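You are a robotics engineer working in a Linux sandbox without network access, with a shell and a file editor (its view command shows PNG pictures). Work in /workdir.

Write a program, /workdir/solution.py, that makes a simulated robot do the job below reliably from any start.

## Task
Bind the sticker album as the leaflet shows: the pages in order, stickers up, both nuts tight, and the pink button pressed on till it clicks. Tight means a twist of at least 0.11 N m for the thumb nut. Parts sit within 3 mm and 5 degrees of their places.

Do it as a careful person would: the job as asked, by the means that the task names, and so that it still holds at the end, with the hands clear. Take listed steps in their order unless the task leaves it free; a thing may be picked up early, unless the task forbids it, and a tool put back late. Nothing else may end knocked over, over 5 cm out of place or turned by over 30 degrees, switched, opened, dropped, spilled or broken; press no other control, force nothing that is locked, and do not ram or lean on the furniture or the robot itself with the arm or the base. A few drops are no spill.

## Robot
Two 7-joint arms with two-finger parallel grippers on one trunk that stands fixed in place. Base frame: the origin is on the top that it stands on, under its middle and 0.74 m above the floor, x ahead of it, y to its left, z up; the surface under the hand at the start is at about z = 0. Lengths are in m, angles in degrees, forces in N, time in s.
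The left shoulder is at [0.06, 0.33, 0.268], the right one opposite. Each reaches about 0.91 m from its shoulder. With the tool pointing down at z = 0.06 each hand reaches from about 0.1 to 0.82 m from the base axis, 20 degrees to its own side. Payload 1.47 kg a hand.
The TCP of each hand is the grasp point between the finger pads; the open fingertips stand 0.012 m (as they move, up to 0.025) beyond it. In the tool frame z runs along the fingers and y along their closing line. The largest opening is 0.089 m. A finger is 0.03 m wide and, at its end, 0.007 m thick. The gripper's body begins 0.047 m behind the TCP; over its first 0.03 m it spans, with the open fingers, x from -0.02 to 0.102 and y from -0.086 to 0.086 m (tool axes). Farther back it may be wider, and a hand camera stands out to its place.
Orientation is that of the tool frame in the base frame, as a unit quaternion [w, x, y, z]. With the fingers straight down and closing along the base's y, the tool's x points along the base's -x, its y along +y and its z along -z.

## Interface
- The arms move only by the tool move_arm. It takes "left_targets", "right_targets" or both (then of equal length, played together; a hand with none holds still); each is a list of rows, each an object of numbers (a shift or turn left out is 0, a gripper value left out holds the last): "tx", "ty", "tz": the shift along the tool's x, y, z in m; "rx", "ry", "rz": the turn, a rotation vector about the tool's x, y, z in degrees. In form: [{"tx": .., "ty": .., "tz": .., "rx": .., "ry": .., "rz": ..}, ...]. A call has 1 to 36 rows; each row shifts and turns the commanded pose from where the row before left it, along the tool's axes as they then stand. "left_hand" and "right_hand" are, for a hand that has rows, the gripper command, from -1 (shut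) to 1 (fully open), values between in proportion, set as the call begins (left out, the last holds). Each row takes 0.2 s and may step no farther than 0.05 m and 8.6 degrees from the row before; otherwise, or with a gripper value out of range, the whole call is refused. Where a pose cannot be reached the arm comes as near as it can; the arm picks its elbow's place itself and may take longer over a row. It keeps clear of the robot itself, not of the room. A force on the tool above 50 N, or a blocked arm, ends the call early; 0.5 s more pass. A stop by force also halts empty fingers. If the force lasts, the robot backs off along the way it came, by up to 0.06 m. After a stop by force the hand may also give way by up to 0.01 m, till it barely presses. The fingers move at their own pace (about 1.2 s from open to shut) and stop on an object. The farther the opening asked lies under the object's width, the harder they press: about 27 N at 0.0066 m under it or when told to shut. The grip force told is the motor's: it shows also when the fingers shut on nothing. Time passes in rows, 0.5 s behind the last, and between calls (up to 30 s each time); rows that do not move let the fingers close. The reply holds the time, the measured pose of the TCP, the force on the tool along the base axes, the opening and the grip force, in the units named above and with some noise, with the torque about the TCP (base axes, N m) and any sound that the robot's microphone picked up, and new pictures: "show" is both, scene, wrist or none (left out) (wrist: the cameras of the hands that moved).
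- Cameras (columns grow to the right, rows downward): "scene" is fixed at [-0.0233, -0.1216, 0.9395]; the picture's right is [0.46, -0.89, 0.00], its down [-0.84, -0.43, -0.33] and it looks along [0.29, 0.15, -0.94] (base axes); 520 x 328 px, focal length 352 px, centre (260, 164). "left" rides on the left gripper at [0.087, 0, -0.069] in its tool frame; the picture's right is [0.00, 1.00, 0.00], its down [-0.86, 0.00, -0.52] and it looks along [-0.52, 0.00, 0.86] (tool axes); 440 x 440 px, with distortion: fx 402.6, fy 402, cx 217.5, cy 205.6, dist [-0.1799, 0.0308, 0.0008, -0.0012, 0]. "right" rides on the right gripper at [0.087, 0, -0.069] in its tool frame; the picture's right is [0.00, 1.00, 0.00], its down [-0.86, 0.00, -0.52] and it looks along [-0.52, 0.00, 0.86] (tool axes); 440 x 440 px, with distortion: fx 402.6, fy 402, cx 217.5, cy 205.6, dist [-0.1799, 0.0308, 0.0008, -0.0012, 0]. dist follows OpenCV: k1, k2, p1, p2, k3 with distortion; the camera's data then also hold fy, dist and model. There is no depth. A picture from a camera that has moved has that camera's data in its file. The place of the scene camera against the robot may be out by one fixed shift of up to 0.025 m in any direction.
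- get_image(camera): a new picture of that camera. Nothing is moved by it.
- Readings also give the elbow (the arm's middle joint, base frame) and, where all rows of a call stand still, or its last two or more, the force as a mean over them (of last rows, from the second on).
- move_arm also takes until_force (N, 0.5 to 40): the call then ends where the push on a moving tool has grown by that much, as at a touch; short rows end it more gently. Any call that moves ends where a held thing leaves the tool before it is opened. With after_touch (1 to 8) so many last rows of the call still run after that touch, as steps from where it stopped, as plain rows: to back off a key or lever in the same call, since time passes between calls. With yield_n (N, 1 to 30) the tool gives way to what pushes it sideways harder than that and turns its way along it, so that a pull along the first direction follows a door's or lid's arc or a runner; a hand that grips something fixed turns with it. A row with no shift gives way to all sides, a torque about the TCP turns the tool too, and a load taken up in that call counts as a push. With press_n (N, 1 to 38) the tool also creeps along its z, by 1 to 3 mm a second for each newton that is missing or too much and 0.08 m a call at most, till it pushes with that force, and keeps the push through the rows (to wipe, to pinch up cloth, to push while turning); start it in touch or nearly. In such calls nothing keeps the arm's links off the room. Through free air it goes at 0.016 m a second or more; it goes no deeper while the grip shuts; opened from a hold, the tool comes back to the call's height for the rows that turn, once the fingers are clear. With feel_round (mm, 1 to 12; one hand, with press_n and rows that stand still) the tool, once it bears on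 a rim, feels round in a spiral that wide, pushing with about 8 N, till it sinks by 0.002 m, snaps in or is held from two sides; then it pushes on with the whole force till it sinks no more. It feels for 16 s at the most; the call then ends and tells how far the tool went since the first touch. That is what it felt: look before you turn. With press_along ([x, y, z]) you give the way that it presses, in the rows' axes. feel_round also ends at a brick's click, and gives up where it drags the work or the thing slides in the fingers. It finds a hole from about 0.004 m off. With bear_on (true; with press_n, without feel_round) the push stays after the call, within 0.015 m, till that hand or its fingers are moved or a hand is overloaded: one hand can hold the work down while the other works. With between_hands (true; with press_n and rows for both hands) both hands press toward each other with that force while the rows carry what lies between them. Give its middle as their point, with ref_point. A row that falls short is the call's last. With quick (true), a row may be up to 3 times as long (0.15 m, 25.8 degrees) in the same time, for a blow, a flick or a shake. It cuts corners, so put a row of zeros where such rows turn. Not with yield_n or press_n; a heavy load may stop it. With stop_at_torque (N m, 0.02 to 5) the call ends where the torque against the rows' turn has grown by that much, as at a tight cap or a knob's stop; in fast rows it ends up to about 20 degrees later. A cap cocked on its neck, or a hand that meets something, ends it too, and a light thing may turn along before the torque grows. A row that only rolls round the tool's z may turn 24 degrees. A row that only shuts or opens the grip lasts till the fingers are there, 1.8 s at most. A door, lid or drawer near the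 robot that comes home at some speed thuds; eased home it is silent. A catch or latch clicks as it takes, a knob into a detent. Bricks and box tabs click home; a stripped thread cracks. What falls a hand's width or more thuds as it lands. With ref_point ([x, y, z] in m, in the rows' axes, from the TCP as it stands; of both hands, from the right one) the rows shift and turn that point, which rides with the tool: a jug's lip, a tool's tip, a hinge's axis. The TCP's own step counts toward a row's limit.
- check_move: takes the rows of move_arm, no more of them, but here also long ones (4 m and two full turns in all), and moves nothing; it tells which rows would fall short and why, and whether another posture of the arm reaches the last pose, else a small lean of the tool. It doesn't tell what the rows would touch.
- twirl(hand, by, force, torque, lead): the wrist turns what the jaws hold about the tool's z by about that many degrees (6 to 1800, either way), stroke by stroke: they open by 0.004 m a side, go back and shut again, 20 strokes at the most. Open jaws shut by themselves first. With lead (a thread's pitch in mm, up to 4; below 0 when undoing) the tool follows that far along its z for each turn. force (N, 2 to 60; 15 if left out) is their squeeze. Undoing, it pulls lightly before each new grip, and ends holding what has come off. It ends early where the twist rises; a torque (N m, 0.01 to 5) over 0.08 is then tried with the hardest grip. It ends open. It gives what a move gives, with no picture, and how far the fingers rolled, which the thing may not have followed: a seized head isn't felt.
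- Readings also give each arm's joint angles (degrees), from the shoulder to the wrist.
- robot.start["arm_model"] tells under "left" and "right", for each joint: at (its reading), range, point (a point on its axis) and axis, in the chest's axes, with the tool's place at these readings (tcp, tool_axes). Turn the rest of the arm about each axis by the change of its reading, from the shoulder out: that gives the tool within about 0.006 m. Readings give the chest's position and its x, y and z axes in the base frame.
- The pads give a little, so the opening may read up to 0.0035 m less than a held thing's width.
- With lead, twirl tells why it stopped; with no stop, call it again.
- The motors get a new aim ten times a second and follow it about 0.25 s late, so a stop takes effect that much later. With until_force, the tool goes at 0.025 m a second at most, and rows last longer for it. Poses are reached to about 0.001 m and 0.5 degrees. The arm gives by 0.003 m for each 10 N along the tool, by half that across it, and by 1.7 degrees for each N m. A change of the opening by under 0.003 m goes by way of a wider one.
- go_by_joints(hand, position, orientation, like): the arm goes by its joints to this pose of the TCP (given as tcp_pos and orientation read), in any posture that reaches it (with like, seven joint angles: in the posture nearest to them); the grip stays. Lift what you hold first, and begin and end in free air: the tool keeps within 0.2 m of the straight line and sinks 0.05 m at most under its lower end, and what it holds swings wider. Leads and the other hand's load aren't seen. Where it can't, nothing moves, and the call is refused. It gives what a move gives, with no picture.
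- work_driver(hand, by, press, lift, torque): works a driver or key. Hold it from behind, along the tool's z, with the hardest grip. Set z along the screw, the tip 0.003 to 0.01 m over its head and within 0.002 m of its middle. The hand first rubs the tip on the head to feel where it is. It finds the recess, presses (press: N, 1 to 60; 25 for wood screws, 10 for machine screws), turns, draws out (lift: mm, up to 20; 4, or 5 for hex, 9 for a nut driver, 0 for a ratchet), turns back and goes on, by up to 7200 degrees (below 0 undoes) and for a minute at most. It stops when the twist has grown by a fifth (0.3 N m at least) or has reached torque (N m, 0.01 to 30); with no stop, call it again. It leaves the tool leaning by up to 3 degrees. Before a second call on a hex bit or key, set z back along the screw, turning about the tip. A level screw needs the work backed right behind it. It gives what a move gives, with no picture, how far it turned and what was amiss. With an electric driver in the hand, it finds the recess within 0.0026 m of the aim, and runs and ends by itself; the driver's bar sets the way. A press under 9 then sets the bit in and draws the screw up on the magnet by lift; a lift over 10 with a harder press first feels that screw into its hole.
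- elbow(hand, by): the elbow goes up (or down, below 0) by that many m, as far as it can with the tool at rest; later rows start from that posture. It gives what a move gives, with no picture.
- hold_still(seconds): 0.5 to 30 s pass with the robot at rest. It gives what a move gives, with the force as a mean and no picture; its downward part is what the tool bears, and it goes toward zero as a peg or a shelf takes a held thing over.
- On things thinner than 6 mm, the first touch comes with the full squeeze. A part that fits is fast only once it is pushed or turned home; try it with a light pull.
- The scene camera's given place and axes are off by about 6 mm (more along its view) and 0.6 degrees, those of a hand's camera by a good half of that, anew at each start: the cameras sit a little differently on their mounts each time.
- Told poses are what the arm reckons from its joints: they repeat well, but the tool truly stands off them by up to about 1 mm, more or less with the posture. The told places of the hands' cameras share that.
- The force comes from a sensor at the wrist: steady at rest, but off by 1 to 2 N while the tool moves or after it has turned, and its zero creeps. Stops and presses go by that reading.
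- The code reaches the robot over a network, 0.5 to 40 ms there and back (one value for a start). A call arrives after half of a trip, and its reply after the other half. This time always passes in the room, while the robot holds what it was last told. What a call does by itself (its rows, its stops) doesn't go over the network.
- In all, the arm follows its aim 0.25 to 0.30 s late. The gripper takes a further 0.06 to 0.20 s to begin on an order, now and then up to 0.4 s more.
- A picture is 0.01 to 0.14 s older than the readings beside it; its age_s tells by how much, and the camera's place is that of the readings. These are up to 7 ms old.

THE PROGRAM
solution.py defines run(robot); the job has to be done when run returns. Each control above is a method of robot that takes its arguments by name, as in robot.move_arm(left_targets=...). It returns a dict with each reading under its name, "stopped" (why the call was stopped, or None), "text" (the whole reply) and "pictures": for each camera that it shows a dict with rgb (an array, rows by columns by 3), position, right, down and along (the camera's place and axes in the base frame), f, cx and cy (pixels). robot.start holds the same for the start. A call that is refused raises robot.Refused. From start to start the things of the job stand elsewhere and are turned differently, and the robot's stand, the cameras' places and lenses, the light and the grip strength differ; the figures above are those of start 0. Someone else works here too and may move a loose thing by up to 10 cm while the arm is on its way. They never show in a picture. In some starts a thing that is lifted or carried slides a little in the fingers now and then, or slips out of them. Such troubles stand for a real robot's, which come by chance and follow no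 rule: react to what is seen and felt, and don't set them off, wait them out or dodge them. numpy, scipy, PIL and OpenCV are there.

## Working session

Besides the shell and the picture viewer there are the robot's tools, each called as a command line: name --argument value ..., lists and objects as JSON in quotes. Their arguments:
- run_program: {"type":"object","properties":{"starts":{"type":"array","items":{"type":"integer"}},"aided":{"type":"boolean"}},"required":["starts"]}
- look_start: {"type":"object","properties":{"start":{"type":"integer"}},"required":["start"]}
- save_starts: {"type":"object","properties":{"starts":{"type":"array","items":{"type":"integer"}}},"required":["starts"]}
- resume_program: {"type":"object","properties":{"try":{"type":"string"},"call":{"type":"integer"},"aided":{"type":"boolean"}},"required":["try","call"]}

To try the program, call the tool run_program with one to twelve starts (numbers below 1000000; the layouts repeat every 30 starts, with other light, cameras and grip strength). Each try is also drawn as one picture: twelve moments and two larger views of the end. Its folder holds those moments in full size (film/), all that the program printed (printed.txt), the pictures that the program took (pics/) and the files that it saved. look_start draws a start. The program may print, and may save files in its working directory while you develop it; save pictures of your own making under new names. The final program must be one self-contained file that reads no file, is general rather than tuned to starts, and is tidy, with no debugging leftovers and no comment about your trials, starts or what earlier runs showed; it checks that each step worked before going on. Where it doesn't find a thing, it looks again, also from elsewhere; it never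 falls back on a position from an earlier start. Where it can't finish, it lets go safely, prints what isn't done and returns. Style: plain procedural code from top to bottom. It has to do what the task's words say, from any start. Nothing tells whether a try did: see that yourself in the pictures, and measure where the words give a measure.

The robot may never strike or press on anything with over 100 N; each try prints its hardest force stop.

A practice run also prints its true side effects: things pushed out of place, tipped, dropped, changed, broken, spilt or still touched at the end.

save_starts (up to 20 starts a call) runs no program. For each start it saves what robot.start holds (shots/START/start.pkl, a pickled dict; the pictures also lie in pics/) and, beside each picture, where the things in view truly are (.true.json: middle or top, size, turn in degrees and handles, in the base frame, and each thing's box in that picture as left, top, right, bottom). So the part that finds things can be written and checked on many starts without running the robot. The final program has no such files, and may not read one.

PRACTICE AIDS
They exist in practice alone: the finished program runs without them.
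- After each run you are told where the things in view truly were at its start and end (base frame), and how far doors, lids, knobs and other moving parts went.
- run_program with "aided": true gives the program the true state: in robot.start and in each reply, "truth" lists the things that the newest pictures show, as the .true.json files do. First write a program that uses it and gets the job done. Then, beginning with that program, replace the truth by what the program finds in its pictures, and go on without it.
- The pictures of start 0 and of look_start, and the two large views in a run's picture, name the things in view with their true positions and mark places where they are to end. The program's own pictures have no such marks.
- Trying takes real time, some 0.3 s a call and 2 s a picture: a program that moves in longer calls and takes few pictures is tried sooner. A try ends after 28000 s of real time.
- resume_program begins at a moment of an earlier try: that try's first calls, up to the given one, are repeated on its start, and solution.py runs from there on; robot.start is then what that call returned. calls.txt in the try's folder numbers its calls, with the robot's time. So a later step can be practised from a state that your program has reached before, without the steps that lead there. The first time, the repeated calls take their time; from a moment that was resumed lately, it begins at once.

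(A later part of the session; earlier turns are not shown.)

run_program --starts '[600,606]' --aided true

```text
start 600: the program ran to its end; ended at 862 s after 373 calls; force stops 0; side effects: none; picture: runs/041_start600/film.png
truly, at the start (base frame, m): sticker page middle [0.322, -0.164, 0.018], turned -90.0 degrees; sticker page middle [0.422, 0.286, 0.018], turned -90.0 degrees; sticker page middle [0.222, -0.164, 0.018], turned -90.0 degrees; sticker page middle [0.222, 0.286, 0.018], turned -90.0 degrees; sticker page middle [0.422, -0.164, 0.018], turned -90.0 degrees; sticker page middle [0.322, 0.286, 0.018], turned -90.0 degrees; album cover middle [0.432, 0.061, 0.021], turned -90.0 degrees; spine bar middle [0.207, 0.061, 0.02], turned -90.0 degrees; thumb nut middle [0.382, 0.178, 0.016], turned -52.0 degrees; thumb nut middle [0.396, 0.381, 0.007], turned 34.0 degrees; press button middle [0.328, 0.156, 0.015], turned 109.0 degrees; album back middle [0.322, 0.061, 0.027], turned -90.0 degrees; cream project board middle [0.322, 0.061, 0.009], turned -90.0 degrees; sticker album leaflet middle [0.608, 0.032, 0.133], turned -88.0 degrees
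truly, at the end (base frame, m): sticker page middle [0.318, 0.062, 0.014], turned -90.0 degrees; sticker page middle [0.318, 0.061, 0.017], turned -90.0 degrees; sticker page middle [0.318, 0.061, 0.019], turned -90.0 degrees; sticker page middle [0.318, 0.062, 0.022], turned -90.0 degrees; sticker page middle [0.319, 0.062, 0.024], turned -90.0 degrees; sticker page middle [0.319, 0.061, 0.027], turned -90.0 degrees; album cover middle [0.322, 0.061, 0.031], turned -90.0 degrees; spine bar middle [0.339, 0.062, 0.034], turned -90.0 degrees; thumb nut middle [0.339, 0.101, 0.043], turned -131.0 degrees; thumb nut middle [0.339, 0.021, 0.043], turned -163.0 degrees; press button middle [0.31, 0.019, 0.037], turned -163.0 degrees; ball of twine middle [0.662, -0.45, 0.035], turned 90.0 degrees
Done: the album is bound.

start 606: the program ran to its end; ended at 906 s after 430 calls; force stops 0; side effects: none; picture: runs/041_start606/film.png
truly, at the start (base frame, m): sticker page middle [0.322, -0.164, 0.018], turned -90.0 degrees; sticker page middle [0.422, 0.286, 0.018], turned -90.0 degrees; sticker page middle [0.222, -0.164, 0.018], turned -90.0 degrees; sticker page middle [0.222, 0.286, 0.018], turned -90.0 degrees; sticker page middle [0.422, -0.164, 0.018], turned -90.0 degrees; sticker page middle [0.322, 0.286, 0.018], turned -90.0 degrees; album cover middle [0.432, 0.061, 0.021], turned -90.0 degrees; spine bar middle [0.207, 0.061, 0.02], turned -90.0 degrees; thumb nut middle [0.148, 0.227, 0.007], turned -140.0 degrees; thumb nut middle [0.407, -0.039, 0.016], turned 12.0 degrees; press button middle [0.49, -0.036, 0.01], turned -16.0 degrees; album back middle [0.322, 0.061, 0.027], turned -90.0 degrees; cream project board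 middle [0.322, 0.061, 0.009], turned -90.0 degrees; sticker album leaflet middle [0.622, 0.051, 0.133], turned -92.0 degrees
truly, at the end (base frame, m): sticker page middle [0.318, 0.061, 0.014], turned -90.0 degrees; sticker page middle [0.319, 0.061, 0.017], turned -90.0 degrees; sticker page middle [0.319, 0.061, 0.019], turned -90.0 degrees; sticker page middle [0.319, 0.062, 0.022], turned -90.0 degrees; sticker page middle [0.318, 0.062, 0.024], turned -90.0 degrees; sticker page middle [0.319, 0.061, 0.027], turned -89.0 degrees; album cover middle [0.323, 0.061, 0.031], turned -90.0 degrees; spine bar middle [0.34, 0.061, 0.034], turned -90.0 degrees; thumb nut middle [0.339, 0.101, 0.043], turned -156.0 degrees; thumb nut middle [0.34, 0.021, 0.043], turned 39.0 degrees; press button middle [0.311, 0.019, 0.037], turned -34.0 degrees; succulent middle [0.662, 0.561, 0.053], turned 90.0 degrees; ball of twine middle [0.662, -0.45, 0.035], turned 90.0 degrees
Done: the album is bound.
```

```bash
cd /workdir && ls && wc -l src/*.py && ls runs | tail -40
```

```text
build.sh
dev
out
pics
runs
shots
solution.py
src
start0
  134 src/00_head.py
  247 src/10_arm.py
   68 src/15_room.py
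  416 src/20_see.py
  319 src/30_flat.py
  151 src/40_small.py
  152 src/50_round.py
  120 src/60_fasten.py
   38 src/90_run.py
   39 src/95_dbg.py
 1684 total
033_start249
033_start255
033_start257
033_start258
033_start259
033_start260
033_start262
033_start265
033_start266
034_start258
035_start266
036_start266
037_start244
038_start244
039_start270
039_start271
039_start272
039_start273
039_start275
039_start276
039_start277
039_start280
039_start285
039_start288
039_start289
039_start296
040_start600
040_start601
040_start602
040_start603
040_start604
040_start605
040_start606
040_start607
040_start608
040_start609
040_start610
040_start611
041_start600
041_start606
```

```bash
cd /workdir && cat src/50_round.py src/60_fasten.py src/90_run.py
```

```text
# ---------------------------------------------------------------- handling nuts and button

def body_low(name, pose):
    """The height of a round part's lowest point."""
    rims = [ring(radius, z - HEIGHT[name] / 2) for radius, z in PROFILE[name]]
    return apply(pose, np.vstack(rims))[:, 2].min()


def round_grips(name, part, margin):
    """The ways to grip a round part without meeting anything, as a cost, the tool's yaw and lean,
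    the tool's pose and the part's width between the fingers."""
    axis, middle = part[:3, 2], part[:3, 3]
    for yaw in wrap(heading(axis) + np.arange(0, 360, 15)):
        skew = abs(axis @ rot_z(yaw)[:, 1])
        if 0.27 < skew < 0.96:
            continue
        width = DIAMETER[name] if skew < 0.5 else HEIGHT[name]
        tip = tip_depth(width)
        for lean in (0, 15, -15, 25, -25, 40, -40):
            for offset in (0, -0.004, 0.004, -0.009, 0.009):
                take = tool_pose(middle, yaw, lean) @ frame([-offset, 0, 0.008 - tip])
                take = shifted(take, [0, 0, max(0, 0.001 - clearance(take, width + 0.009, margin))])
                x, _, z = apply(inverse(take), middle + np.outer([-0.004, 0, 0.004], axis)).T
                cover = np.clip(np.minimum(tip - z, FINGER_HALF - np.abs(x)), -0.002, 0.005).mean()
                if cover > 0.0015:
                    crowded = clearance(take, width + 0.009, margin + 0.004) < 0
                    cost = (abs(lean) / 100 + 250 * (0.005 - cover) + 2 * min(skew, 1.1 - skew)
                            + 10 * abs(offset) + 0.3 * crowded)
                    yield cost, yaw, lean, take, width


def righting_cost(name, held, lean):
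    """How much is left to do once a held part is let go on the board with the tool at this lean.
    Tilted by less than half a right angle it settles upright."""
    pose = tool_pose([0, 0, 0], 0, lean)
    tips = apply(pose, grid([-FINGER_HALF, FINGER_HALF], [0]) + [0, 0, tip_depth(0.02)])[:, 2].min()
    fall = max(0, body_low(name, pose @ held) - tips)
    left = np.interp(slant((pose @ held)[:3, 2]), (0, 30, 45, 60, 75, 100, 118, 130, 180),
                     (0, 0.5, 2, 4.5, 4, 4, 6, 8, 8))
    return left + abs(lean) / 200 + 150 * fall + 5 * (fall > 0.006)


def free_place(hand, lean, near):
    """A tool pose of this lean over a free part of the board, or None."""
    spots = grid(np.linspace(-0.1, 0.1, 5), [-0.145, 0.145]) + [*S['middle'][:2], BOARD_Z]
    for spot in sorted(spots, key=lambda spot: np.linalg.norm(spot - near)):
        if (any(np.linalg.norm(spot - other) < 0.055 for other in S['others'])
                or any(is_cramped(arm, spot) for arm in SIDE)):
            continue
        for turn in (0, 30, -30, 60, -60, 90, -90):
            pose = tool_pose(spot, heading(shoulder(hand) - spot[:2]) + turn, lean)
            pose = pose @ frame([0, 0, -tip_depth(0.02)])
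            pose = shifted(pose, [0, 0, FINGER_HALF * abs(pose[2, 0])])
            if (clearance(pose, 0.04, 0.01) > -0.003
                    and posture(hand, [at_height(pose, 0.08), pose]) is not None):
                return pose
    return None


def round_plans(seer, name, part, pin, failed):
    """Yields ways to move a round part, the best first: hand, grip, width, and where it is to be
    laid down; None there means that it can go straight on its pin. Each failed grip counts against
    its hand, and has the fingers keep another margin from what is around."""
    options, margin = [], (0.001, 0.004, 0.002, 0.006)[len(failed) % 4]
    for cost, yaw, lean, take, width in round_grips(name, part, margin):
        held = inverse(take) @ part
        direct = slant(part[:3, 2]) < 1 and lean == 0 and abs(held[0, 3]) < 0.001
        for hand in SIDE:
            base = (cost + 0.5 * (hand != seer) + 0.4 * failed.count(hand)
                    + is_cramped(hand, take[:3, 3]) + abs(wrist_roll(hand, take)) / 500)
            if direct:
                options.append((base - 5, hand, yaw, lean, None, take, width))
            options += [(base + righting_cost(name, held, put), hand, yaw, lean, put, take, width)
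                        for put in (25, 15, 0, -15, -25, -40, -52, -65)]
    tried, places = set(), {}
    for cost, hand, yaw, lean, put, take, width in sorted(options, key=lambda option: option[0]):
        if (hand, put) not in places:
            places[hand, put] = (pin_pose(hand, name, pin) if put is None
                                 else free_place(hand, put, part[:3, 3]))
        if places[hand, put] is None or (hand, yaw, lean) in tried:
            continue
        tried.add((hand, yaw, lean))
        if reaches(hand, take):
            print('PLAN', name, '%.2f' % cost, hand, 'yaw %.0f lean' % yaw, lean, 'put', put, 'held', (apply(inverse(take), part[:3, 3]) * 1000).round(1), 'left %.0f' % slant((places[hand, put] @ inverse(take) @ part)[:3, 2]))  #DBG
            yield hand, take, width, None if put is None else places[hand, put]


def pin_pose(hand, name, pin):
    """The upright tool's pose with the TCP on the tip of a post or the stud."""
    yaw = 90 * SIDE[hand] if name == 'nut' else 180
    pose = S['album'][hand] @ tool_pose(pin, yaw)
    return pose if reaches(hand, pose) else None


def grip_round(hand, part, take, width):
    """Picks a round part up from the hovering pose. Gives its pose in the hand, or None."""
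    settle(hand, shifted(take, [0, 0, 0.018]))
    if feel(hand, take, 3, 0.002):
        glide(hand, shifted(S['aim'][hand], [0, 0, 0.0007]))
    if tool(hand)[2, 3] < take[2, 3] + 0.004:
        set_gap(hand, width - 0.01)
        if holds(hand) and abs(gap(hand) - width + 0.001) < 0.0035:
            held = inverse(tool(hand)) @ part
            axis = held[:3, 2] * ([1, 0, 1] if abs(held[1, 2]) < 0.5 else [0, 1, 0])
            rise(hand, tool(hand)[2, 3] + 0.012, 0.004)
            return round_frame(held[:3, 3] * [1, 0, 1], axis)
        set_gap(hand, width + 0.009)
    rise(hand, 0.09)
    return None


def carry_low(hand, pose):
    """Takes a round part to a pose, no higher than the things on the way ask for. The tool leans
    only once it is there. Where the arm cannot follow that way, it goes by a higher one."""
    start, upright = S['aim'][hand], tool_pose(pose[:3, 3], tool_yaw(pose))
    way = (pose[:3, 3] - start[:3, 3]) * [1, 1, 0]
    out = shifted(start, way * min(0.4, 0.05 / max(np.linalg.norm(way), 0.01)))
    poses = [start]
    for goal in (out, upright, pose):
        poses += line(hand, poses[-1], goal, 0.02)
    needs = [p[2, 3] + np.clip(0.012 - clearance(p, 0.02, 0.012), 0, 0.06) for p in poses]
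    heights = [max(need - 0.01 * max(0, abs(i - j) - 1) for j, need in enumerate(needs))
               for i in range(len(poses))]
    poses = [at_height(p, z) for p, z in zip(poses, heights)]
    rise(hand, heights[0], 0.01)
    print('LOW', [i for i, p in enumerate(poses) if posture(hand, [p]) is None], len(poses))  #DBG
    if holds(hand) and all(posture(hand, [p]) is not None for p in poses[1::2]):
        follow(hand, poses[1:])
    return holds(hand) and (is_at(hand, poses[-1]) or travel(hand, poses[-1])) and holds(hand)


def lay_down(hand):
    """Lowers what the hand holds till it touches, and lets go."""
    if holds(hand):
        now = S['aim'][hand]
        with suppress(Trouble):
            feel(hand, shifted(now, [0, 0, -0.005 - max(0, tips_height(hand, now))]), 3, 0.002)
        set_gap(hand, gap(hand) + 0.012)
    rise(hand, tool(hand)[2, 3] + 0.03, 0.006)


def pick_round(seer, name, part, pin, failed):
    """Picks a round part up by the best plan that an arm can follow. Gives the hand, the part's
    pose in it or None, and where the plan lays it down."""
    for hand, take, width, put in round_plans(seer, name, part, pin, failed):
        shift = S['jig'][hand][:3, 3] - S['jig'][seer][:3, 3]
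        set_gap(hand, width + 0.009)
        if travel(hand, shifted(take, shift + [0, 0, 0.045]), [take]):
            return hand, grip_round(hand, shifted(part, shift), shifted(take, shift), width), put
    return seer, None, None


# ---------------------------------------------------------------- fastening nuts and button

def tap(hand, pose):
    """Lowers the held part to a pose and beyond. Gives how far it sank past it, or None."""
    settle(hand, shifted(pose, [0, 0, 0.008]))
    if holds(hand) and feel(hand, shifted(pose, [0, 0, -0.013]), 6, 0.001) and holds(hand):
        return pose[2, 3] - S['aim'][hand][2, 3]
    return None


def has_caught(hand, free):
    """Tells by a light pull whether the album hangs on the held part, and then eases it back."""
    touch = S['aim'][hand]
    rise(hand, touch[2, 3] + 0.005, 0.004)
    caught = load(hand) > free + CAUGHT_LOAD
    print('LOAD %.1f' % (-S['reading'][hand + '_wrist_force'][2] - free))  #DBG
    if caught:
        feel(hand, touch, 6, 0.001)
    return caught


def set_on_pin(hand, name, pin, held):
    """Feels for a pin with the held part's bore, in widening rings, till it sinks in or has caught.
    A tap on the bar first tells how far the part has slid out of the fingers. Gives the tool's
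    pose over the pin, or None."""
    bore = apply(held, [0, 0, -HEIGHT[name] / 2])
    over = pin_pose(hand, name, pin) @ frame(-bore)
    on_bar = shifted(over, seat(hand, 'bar')[:3, 3] - apply(S['album'][hand], pin))
    level = S['aim'][hand][2, 3]
    glide(hand, at_height(on_bar, level))
    sunk = tap(hand, on_bar)
    print('REF', name, sunk and round(sunk * 1000, 1))  #DBG
    rise(hand, level, 0.008)
    if sunk is None or sunk < -0.005:
        return None
    over, free = shifted(over, [0, 0, -sunk]), load(hand)
    glide(hand, at_height(over, level))
    for spot in np.vstack([[0, 0, 0], ring(0.0016, 0, 6), ring(0.003, 0, 12)]):
        sunk = tap(hand, shifted(over, spot))
        print('TAP', name, spot * 1000, sunk and round(sunk * 1000, 1))  #DBG
        if S['clicked'] or sunk is not None and (0.0029 < sunk < 0.0075 or has_caught(hand, free)):
            return tool(hand) @ frame(bore * [1, 1, 0])
        if sunk is None or sunk > 0.0029:
            break
        over = shifted(over, [0, 0, max(-sunk, 0)])
        rise(hand, over[2, 3] + 0.008, 0.004)
    return None


def put_on_pin(name, pin):
    """Fetches a nut or the button and leaves it on its pin. One that is tipped over, lies where no
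    upright grip fits, or will not go on, is laid on a free part of the board and taken anew. Gives
    the hand, open over the part, and its upright pose there."""
    places, failed = [], []
    for _ in range(16):
        hand, part = find_round(name, places)
        places, local = [part[:3, 3]], apply(inverse(S['album'][hand]), part[:3, 3])
        if np.linalg.norm(local[:2] - pin[:2]) < 0.004 and slant(part[:3, 2]) < 45:
            print('ON PIN', name, local * 1000)  #DBG
            pose = pin_pose(hand, name, local)
            set_gap(hand, DIAMETER[name] + 0.009)
            if pose is None or not travel(hand, shifted(pose, [0, 0, 0.045])):
                break
            return hand, pose
        hand, held, put = pick_round(hand, name, part, pin, failed)
        if held is None:
            failed.append(hand)
            continue
        if put is None and carry_low(hand, shifted(pin_pose(hand, name, pin), [0, 0, 0.04])):
            pose = set_on_pin(hand, name, pin, held)
            if pose is not None:
                set_gap(hand, DIAMETER[name] + 0.009)
                return hand, tool_pose(pose[:3, 3], tool_yaw(pose))
            places, put = [apply(S['album'][hand], pin)], free_place(hand, 0, S['middle'])
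        if put is not None and holds(hand) and carry_low(hand, put):
            places = [apply(put, held[:3, 3]) * [1, 1, 0] + [0, 0, BOARD_Z + 0.007]]
        lay_down(hand)
        S['views'] = []
    raise Trouble(f'a {name} could not be set on its pin')


def turn_tight(hand, pose):
    """Turns a nut down its post. Tells whether the twist rose to the torque."""
    for _ in range(6):
        settle(hand, pose)
        reply = note(hand, S['robot'].twirl(hand=hand, by=720, torque=NUT_TORQUE, lead=NUT_PITCH))
        if 'rose to the torque' in (reply['stopped'] or ''):
            return True
    return False


def screw_nut(y):
    """Puts a thumb nut on a post and turns it down till it is tight on the bar."""
    for _ in range(3):
        hand, pose = put_on_pin('nut', [POST_X, y, POST_HEIGHT])
        bar = seat(hand, 'bar')[2, 3]
        tight = turn_tight(hand, at_height(pose, bar + 0.0035 + tip_depth(DIAMETER['nut'])))
        proud = press_on(hand, pose, bar + HEIGHT['nut'], 3)
        if proud > -0.002:
            break
        S['views'] = []
    if not tight or abs(proud) > 0.002:
        raise Trouble('a nut is not tight on the bar')
    S['fixed'].append(np.r_[pose[:2, 3], bar + HEIGHT['nut'] / 2])


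def press_button():
    """Presses the button on the cover's stud till it has clicked."""
    for _ in range(3):
        hand, pose = put_on_pin('button', [STUD_X, STUD_Y, stack_height('bar') + STUD_HEIGHT])
        top = seat(hand, 'cover')[2, 3] + HEIGHT['button']
        for push in (6, 12, 20):
            if abs(press_on(hand, pose, top, push)) < 0.002 and S['clicked']:
                return
        if S['clicked']:
            break
        S['views'] = []
    raise Trouble('the button has not clicked on')


# ---------------------------------------------------------------- the job

def begin(robot):
    S.clear()
    S.update(robot=robot, reading=robot.start, views=[], jig={}, home={}, others=[], fixed=[],
             stack=0.0, leaflet=LEAFLET_FOOT, clicked=False,
             mount={hand: np.zeros(7) for hand in SIDE},
             white={hand: np.ones(3, np.float32) for hand in SIDE})
    S['aim'], S['width'] = {hand: tool(hand) for hand in SIDE}, dict.fromkeys(SIDE, FULL_GAP)


def run(robot):
    begin(robot)
    left_to_do = list(FLATS) + ['first nut', 'second nut', 'button']
    try:
        find_album()
        for hand in SIDE:
            if not (calibrate(hand) or calibrate(hand)):
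                raise Trouble("the album's back could not be measured")
        dbg_state('cal')  #DBG
        for name in FLATS:
            bind_flat(name)
            left_to_do.pop(0)
        dbg_state()  #DBG
        for y in (-POST_Y, POST_Y):
            screw_nut(y)
            left_to_do.pop(0)
            dbg_state('nut%+.0f' % (y * 1000))  #DBG
        press_button()
        print('Done: the album is bound.')
    except (Trouble, robot.Refused, ValueError) as trouble:
        print(f'Not done: {", ".join(left_to_do)} ({trouble})')
    for step in (lay_down, park):
        for hand in SIDE:
            with suppress(Trouble, robot.Refused):
                step(hand)
```

```bash
cd /workdir && cat src/00_head.py src/10_arm.py src/15_room.py
```

```text
"""Binds the sticker album: six pages, cover, spine bar, two thumb nuts, press button.

Poses are 4 x 4 matrices in the base frame. A flat part's frame lies in the middle of its top
face, x toward its holes, y along its length. Lengths are in m, angles in degrees.
"""
from contextlib import suppress
from itertools import chain, product

import cv2
import numpy as np
from scipy.optimize import least_squares

# The parts, as the leaflet orders them. Each page has its index tab at its own place.
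PAGES = ('red', 'orange', 'yellow', 'green', 'blue', 'purple')
FLATS = PAGES + ('cover', 'bar')
TAB_Y = dict(zip(PAGES, (0.05, 0.03, 0.01, -0.01, -0.03, -0.05)))
HALF_LENGTH = 0.06
HALF_WIDTH = dict.fromkeys(PAGES + ('cover', 'back'), 0.026) | {'bar': 0.009}
THICK = dict.fromkeys(PAGES, 0.0025) | {'cover': 0.003, 'bar': 0.006, 'back': 0.0037}
POST_X, POST_Y, POST_HEIGHT, POST_RADIUS = 0.017, 0.04, 0.033, 0.002
STUD_X, STUD_Y, STUD_HEIGHT = -0.012, -0.042, 0.005
# Radius and height of the rims that make up a round part, from its bore's end on.
PROFILE = {'nut': ((0.0067, 0), (0.0093, 0.0039), (0.0094, 0.0118), (0.004, 0.0128)),
           'button': ((0.0083, 0), (0.0091, 0.0084), (0.0063, 0.0112), (0.002, 0.012))}
HEIGHT = {'nut': 0.013, 'button': 0.012}
DIAMETER = {'nut': 0.019, 'button': 0.018}
NUT_PITCH, NUT_TORQUE = 0.8, 0.16  # mm and N m
CAUGHT_LOAD = 0.6  # N; more than this hangs on a nut only once the album does
BOARD_Z = 0.009
BOARD_HALF = (0.16, 0.295)
SUPPORT_HEIGHT = 0.008
LEAFLET_FOOT, LEAFLET_SLOPE = 0.18, 1.37
WALL_Y = -0.54
# Hue, its spread and the range of saturation of each part in a white-balanced picture.
COLOUR = {'red': (0, 10, 0.4, 1), 'orange': (29, 11, 0.48, 1), 'yellow': (54, 11, 0.42, 1),
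          'green': (135, 22, 0.25, 1), 'blue': (215, 13, 0.35, 1), 'purple': (266, 18, 0.25, 1),
          'cover': (188, 14, 0.35, 1), 'back': (188, 14, 0.35, 1), 'bar': (-15, 36, 0.08, 0.46),
          'nut': (44, 13, 0.42, 1), 'button': (333, 24, 0.16, 0.55)}

# The robot. SIDE is the sign of y on a hand's own side.
SIDE = {'left': 1, 'right': -1}
OTHER = {'left': 'right', 'right': 'left'}
FULL_GAP = 0.0888
FINGER_HALF = 0.015
GAPS = (0.0, 0.013, 0.022, 0.031, 0.044, 0.053, 0.062, 0.071, 0.0888)
TIP_DEPTHS = (0.0254, 0.0254, 0.0253, 0.0248, 0.0237, 0.0225, 0.0206, 0.0185, 0.0123)
TIP_GIVE = 0.0015
TRAVEL_Z = 0.15
STATIONS = (0, -0.017, 0.017, -0.036, 0.036, -0.056, 0.056)  # where along a flat part to grip
ASKEW, STEEP = 10, 28  # the most that a flat part may lean to be threaded, and to be gripped
# An elbow swings outward when the arm is folded far or the tool leans; a wall stands on the right.
ELBOW_OUT, ELBOW_MARGIN = {'left': 0.45, 'right': 0.355}, {'left': 2, 'right': 12}
# The first joint of a parked arm turns the shoulder's housing out of the other arm's way.
PARKED_FIRST, PARKED_Y = {'left': 90, 'right': 0}, {'left': 0.56, 'right': 0.34}

S = {}  # the robot, its last reply and what has been found out so far


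class Trouble(Exception):
    """A step that could not be done."""


# ---------------------------------------------------------------- geometry

def rot(vector):
    return cv2.Rodrigues(np.asarray(vector, float))[0]


def rotvec(matrix):
    return cv2.Rodrigues(np.ascontiguousarray(matrix))[0].ravel()


def rot_z(angle):
    return rot([0, 0, np.radians(angle)])


def frame(position, rotation=np.eye(3)):
    pose = np.eye(4)
    pose[:3, :3], pose[:3, 3] = rotation, position
    return pose


def inverse(pose):
    return frame(-pose[:3, :3].T @ pose[:3, 3], pose[:3, :3].T)


def apply(pose, points):
    return np.asarray(points, float) @ pose[:3, :3].T + pose[:3, 3]


def nudge(pose, change):
    return pose @ frame(change[:3], rot(change[3:6]))


def shifted(pose, shift):
    return frame(pose[:3, 3] + shift, pose[:3, :3])


def at_height(pose, z):
    return shifted(pose, [0, 0, z - pose[2, 3]])


def grid(xs, ys):
    return np.array([[x, y, 0.0] for x in xs for y in ys])


def unit(vector):
    return np.asarray(vector, float) / np.linalg.norm(vector)


def wrap(angle):
    return (angle + 180) % 360 - 180


def heading(vector):
    return np.degrees(np.arctan2(vector[1], vector[0]))


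def slant(axis):
    return np.degrees(np.arccos(np.clip(axis[2], -1, 1)))


def tool_pose(position, yaw, lean=0.0):
    """Fingers down, the camera looking toward yaw; lean tips the fingers that way too."""
    return frame(position, rot_z(yaw) @ np.diag([-1.0, 1, -1]) @ rot([0, -np.radians(lean), 0]))


def tool_yaw(pose):
    return wrap(heading(pose[:3, 1]) - 90)


def tip_depth(opening):
    """How far the fingertips stand beyond the TCP."""
    return float(np.interp(opening, GAPS, TIP_DEPTHS))


# ---------------------------------------------------------------- arm model

def shoulder(hand):
    return np.array([0.06, 0.33 * SIDE[hand]])


def arm_at(hand, joints):
    """The TCP's pose and each joint's point and axis at these joint angles."""
    model = S['robot'].start['arm_model'][hand]
    pose, points, axes = frame(S['robot'].start['chest position']), [], []
    for rest, point, axis, angle in zip(model['at'], model['point'], model['axis'], joints):
        points.append(apply(pose, point))
        axes.append(pose[:3, :3] @ unit(axis))
        turn = rot(unit(axis) * np.radians(angle - rest))
        pose = pose @ frame(point - turn @ point, turn)
    tcp = pose @ frame(model['tcp'], np.transpose(model['tool_axes']))
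    return tcp, np.array(points), np.array(axes)


def is_cramped(hand, position):
    """Whether a place is so near a shoulder that the arm can hardly fold far enough."""
    return np.linalg.norm(position[:2] - shoulder(hand)) < 0.24


def azimuth(hand, position):
    """The direction from the shoulder, counted toward the other arm."""
    return -SIDE[hand] * heading(position[:2] - shoulder(hand))


def wrist_roll(hand, pose):
    """About what the last joint reads in this pose."""
    return wrap(azimuth(hand, pose[:3, 3]) + SIDE[hand] * tool_yaw(pose) - 180)


def joints_for(hand, pose, first):
    """The joint angles for a pose with the first joint given, or None."""
    joints = np.array([first, -5, azimuth(hand, pose[:3, 3]) - first, 125, 0, 50,
                       wrist_roll(hand, pose)])
    for _ in range(40):
        tcp, points, axes = arm_at(hand, joints)
        error = np.r_[pose[:3, 3] - tcp[:3, 3], 0.3 * rotvec(pose[:3, :3] @ tcp[:3, :3].T)]
        if np.abs(error).max() < 3e-4:
            low, high = np.transpose(S['robot'].start['arm_model'][hand]['range'])
            margin = np.array([5, 5, 5, ELBOW_MARGIN[hand], 5, 5, 8])
            return joints if np.all((joints > low + margin) & (joints < high - margin)) else None
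        jac = np.vstack([np.cross(axes, tcp[:3, 3] - points).T, 0.3 * axes.T])[:, 1:]
        step = np.linalg.solve(jac.T @ jac + 1e-4 * np.eye(6), jac.T @ error)
        joints[1:] += np.degrees(step * min(1, 0.4 / np.abs(step).max()))
    return None


def posture(hand, poses):
    """Joint angles for the first pose from which all poses are reached with the elbow up and
    not swung outward, or None."""
    bearing = azimuth(hand, poses[-1][:3, 3])
    if hand == 'right' and bearing < 55 and slant(-poses[-1][:3, 2]) > 1:
        return None
    for first in 0.6 * bearing + np.array([0, -10, 10, -20, 20, -30, 30]):
        found = []
        for pose in poses:
            joints = joints_for(hand, pose, first)
            if joints is None:
                break
            elbow = arm_at(hand, joints)[1][3]
            if SIDE[hand] * elbow[1] > ELBOW_OUT[hand] or elbow[2] < 0.3:
                break
            found.append(joints)
        else:
            return found[0]
    return None


# ---------------------------------------------------------------- moving

def tool(hand):
    """The measured pose of the TCP."""
    quat = unit(S['reading'][hand + '_orientation'])
    half = np.arctan2(np.linalg.norm(quat[1:]), quat[0])
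    return frame(S['reading'][hand + '_tcp_pos'], rot(2 * quat[1:] / np.sinc(half / np.pi)))


def gap(hand):
    return S['reading'][hand + '_finger_gap']


def load(hand):
    """The weight that the tool bears at rest."""
    return -note(hand, S['robot'].hold_still(seconds=0.5), S['aim'][hand])[hand + '_wrist_force'][2]


def holds(hand):
    """Whether something keeps the fingers from the width that they were told."""
    return gap(hand) > max(0.006, S['width'][hand] + 0.0015)


def note(hand, reply, aim=None):
    """Keeps a reply, the commanded pose, from which the next rows count, and whether the button
    was last heard to snap on or to pop off."""
    S['reading'], heard = reply, str(reply.get('heard'))
    if 'snap' in heard or 'pop' in heard:
        S['clicked'] = heard.rfind('snap') > heard.rfind('pop')
    now = tool(hand)
    if aim is not None:
        miss = inverse(now) @ aim
        if np.linalg.norm(miss[:3, 3]) < 0.004 and np.linalg.norm(rotvec(miss[:3, :3])) < 0.035:
            now = aim
    S['aim'][hand] = now
    dbg_call(hand, reply, aim)  #DBG
    if 'arm was blocked' in (reply['stopped'] or ''):
        raise Trouble(f'the {hand} arm met something')
    return reply


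def follow(hand, poses, **options):
    """Moves through closely spaced poses; ends at the first stop."""
    for start in range(0, len(poses), 36):
        path = [S['aim'][hand]] + poses[start:start + 36]
        rows = []
        for last, pose in zip(path, path[1:]):
            step = inverse(last) @ pose
            values = np.r_[step[:3, 3], np.degrees(rotvec(step[:3, :3]))]
            rows.append(dict(zip(('tx', 'ty', 'tz', 'rx', 'ry', 'rz'), map(float, values))))
        reply = S['robot'].move_arm(**{hand + '_targets': rows}, **options)
        aim = path[-1]
        if "on the row's line" in reply['text']:
            way = unit(aim[:3, 3] - path[0][:3, 3] + 1e-9)
            aim = shifted(aim, way * (way @ (reply[hand + '_tcp_pos'] - aim[:3, 3])))
        elif reply['stopped'] or 'press_n' in options or 'out of reach' in reply['text']:
            aim = None
        note(hand, reply, aim)
        if aim is not path[-1]:
            break
    return reply


def line(hand, start, end, step):
    """Poses along a straight line; the wrist turns the way round that its joint allows."""
    spin = wrap(tool_yaw(end) - tool_yaw(start))
    sweep = azimuth(hand, end[:3, 3]) - azimuth(hand, start[:3, 3])
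    if abs(spin) > 30 and abs(wrist_roll(hand, start) + sweep + SIDE[hand] * spin) > 180:
        spin -= 360 * np.sign(spin)
    rest = rotvec(start[:3, :3].T @ rot_z(-spin) @ end[:3, :3])
    shift = end[:3, 3] - start[:3, 3]
    count = int(np.ceil(max(np.linalg.norm(shift) / step,
                            (abs(spin) + np.degrees(np.linalg.norm(rest))) / 8, 1)))
    return [frame(start[:3, 3] + s * shift, rot_z(s * spin) @ start[:3, :3] @ rot(s * rest))
            for s in np.arange(1, count + 1) / count]


def glide(hand, pose, step=0.03, **options):
    return follow(hand, line(hand, S['aim'][hand], pose, step), **options)


def feel(hand, pose, push=4, step=0.003):
    """Goes toward a pose; tells whether something was touched on the way."""
    return bool(glide(hand, pose, step, until_force=push)['stopped'])


def rise(hand, z, step=0.03):
    if S['aim'][hand][2, 3] < z - 0.002:
        glide(hand, at_height(S['aim'][hand], z), step)


def settle(hand, pose, tolerance=0.0005):
    """Goes to a pose and trims away what the joints leave over."""
    glide(hand, pose, 0.01)
    for _ in range(5):
        miss = pose[:3, 3] - tool(hand)[:3, 3]
        if np.linalg.norm(miss * [1, 1, 0.6]) < tolerance:
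            break
        S['aim'][hand] = shifted(pose, -0.6 * miss)
        glide(hand, pose)


def jaws(hand, width):
    """The option that sets the fingers to a width during a move."""
    S['width'][hand] = width
    return {hand + '_hand': float(np.clip(2 * width / FULL_GAP - 1, -1, 1))}


def set_gap(hand, width):
    if max(abs(gap(hand) - width), abs(S['width'][hand] - width)) > 0.001:
        follow(hand, [S['aim'][hand]], **jaws(hand, width))


def swing(hand, pose, joints):
    """Goes by the joints, through free air; failing that, along a line."""
    turn = rotvec(pose[:3, :3])
    half = np.linalg.norm(turn) / 2
    quat = np.r_[np.cos(half), turn / 2 * np.sinc(half / np.pi)]
    try:
        note(hand, S['robot'].go_by_joints(hand=hand, position=pose[:3, 3].tolist(),
                                           orientation=quat.tolist(), like=joints.tolist()), pose)
    except S['robot'].Refused:
        print('REFUSED', sys.exc_info()[1], fmt(pose))  #DBG
        glide(hand, pose, until_force=10)


def is_at(hand, pose):
    miss = inverse(tool(hand)) @ pose
    return np.linalg.norm(miss[:3, 3]) < 0.006 and np.linalg.norm(rotvec(miss[:3, :3])) < 0.05


def park(hand):
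    """Takes a hand high and out of the other's way."""
    side = SIDE[hand]
    y = max(PARKED_Y[hand], side * S['middle'][1] + 0.4 if 'middle' in S else 0)
    pose = tool_pose([0.47, side * y, 0.38], 90 * side)
    if np.linalg.norm(tool(hand)[:3, 3] - pose[:3, 3]) > 0.03:
        rise(hand, TRAVEL_Z)
        swing(hand, pose, joints_for(hand, pose, PARKED_FIRST[hand]))


def travel(hand, pose, then=()):
    """Brings a hand to a pose from above, in a posture that also suits the poses to come. Tells
    whether it got there."""
    high = at_height(pose, max(pose[2, 3], TRAVEL_Z))
    joints = posture(hand, [high, pose, *then])
    if joints is None:
        return False
    park(OTHER[hand])
    rise(hand, TRAVEL_Z)
    swing(hand, high, joints)
    if pose[2, 3] < high[2, 3] and is_at(hand, high):
        glide(hand, pose, **({'until_force': 10} if holds(hand) else {}))
    return is_at(hand, pose)


def reaches(hand, pose):
    return posture(hand, [at_height(pose, max(pose[2, 3], TRAVEL_Z)), pose]) is not None


def carry(hand, pose):
    """Takes what the hand holds along a level line that keeps off the arm's own base."""
    poses = line(hand, S['aim'][hand], pose, 0.025)
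    least = min(0.24, *(np.linalg.norm(p[:2, 3] - shoulder(hand)) for p in (poses[0], pose)))
    for p in poses:
        out = p[:2, 3] - shoulder(hand)
        p[:2, 3] = shoulder(hand) + unit(out) * max(least, np.linalg.norm(out))
    follow(hand, poses)


def hands_for(position):
    """Both hands, the better placed one first."""
    return sorted(SIDE, key=lambda hand: abs(np.linalg.norm(position[:2] - shoulder(hand)) - 0.36))


# ---------------------------------------------------------------- the room

def floor_at(points, margin=0.0):
    """The height of the board or, beside it, of the table."""
    out = np.abs(points[..., :2] - S['middle'][:2])
    return BOARD_Z * np.all(out - margin < BOARD_HALF, axis=-1)


def tall_at(points):
    """The height of the leaning leaflet, the wall, the trunk and the arms' bases."""
    x, y = (points[:, :2] - S['middle'][:2]).T
    height = np.clip((x - S['leaflet']) * LEAFLET_SLOPE, 0, 0.28) * (np.abs(y) < 0.33)
    height[y < WALL_Y] = 1.0
    trunk = np.hypot(np.maximum(points[:, 0], 0), points[:, 1])
    height[trunk < np.interp(points[:, 2], [0.1, 0.12], [0.062, 0.04])] = 1.0
    for hand in SIDE:
        distance = np.linalg.norm(points[:, :2] - shoulder(hand), axis=1)
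        height[distance < np.interp(points[:, 2], [0.12, 0.2], [0.072, 0.11])] = 1.0
    return height


def low_at(points, margin):
    """The height of the board and of what stands on it, each thing widened by a margin."""
    height, z = floor_at(points, margin), S['middle'][2]
    boxes = [(pose, 0, y, 0.019, 0.006, BOARD_Z + SUPPORT_HEIGHT)
             for pose in S['home'].values() for y in (-0.025, 0.025)]
    album, top = S['album']['left'], z + S['stack']
    cover = min(top, z + stack_height('bar'))
    boxes += [(album, 0, 0, 0.035, 0.069, z + 0.0003), (album, -0.003, 0, 0.031, 0.062, cover),
              (album, POST_X, 0, 0.01, 0.062, top),
              (album, STUD_X, STUD_Y, 0.004, 0.004, cover + STUD_HEIGHT)]
    boxes += [(album, POST_X, y, 0.004, 0.004, z + POST_HEIGHT) for y in (-POST_Y, POST_Y)]
    boxes += [(frame(place), 0, 0, 0.011, 0.011, place[2] + 0.01)
              for place in S['others'] + S['fixed']]
    for pose, x, y, half_x, half_y, level in boxes:
        outside = np.abs(apply(inverse(pose), points)[:, :2] - [x, y]) - [half_x, half_y]
        height = np.maximum(height, level * np.all(outside < margin, axis=1))
    return height


def hand_points(opening):
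    """Points on the outside of the fingers, the gripper and the wrist, in the tool's frame."""
    tip, across = tip_depth(opening), np.linspace(-FINGER_HALF, FINGER_HALF, 7)
    finger = ((-0.004, 0), (0, 0), (0.004, 0), (0.008, 0), (0.013, 0.016), (0.03, 0.04))
    parts = [grid(across, [-opening / 2 - thick, opening / 2 + thick]) + [0, 0, tip - up]
             for thick, up in finger]
    parts += [grid(np.linspace(-0.02, 0.102, 7), np.linspace(-0.086, 0.086, 9)) + [0, 0, z]
              for z in (-0.047, -0.077)]
    parts += [grid([-0.06, 0, 0.06, 0.12], [-0.05, 0, 0.05]) + [0, 0, z]
              for z in (-0.11, -0.16, -0.22)]
    return np.vstack(parts)


def clearance(pose, opening, margin):
    """How far the hand at a pose is above the things under it. Behind the fingers, where its
    points lie far apart, the margin is wider."""
    local = hand_points(opening)
    margin = margin + np.interp(-local[:, 2:], (0.04, 0.047, 0.11), (0, 0.01, 0.025))
    points = apply(pose, local)
    return (points[:, 2] - np.maximum(tall_at(points), low_at(points, margin))).min()


def has_room(pose, opening):
    """Whether the hand at a pose is clear of the tall things."""
    points = apply(pose, hand_points(opening))
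    return np.all(np.maximum(points[:, 2], 0) >= tall_at(points))
```

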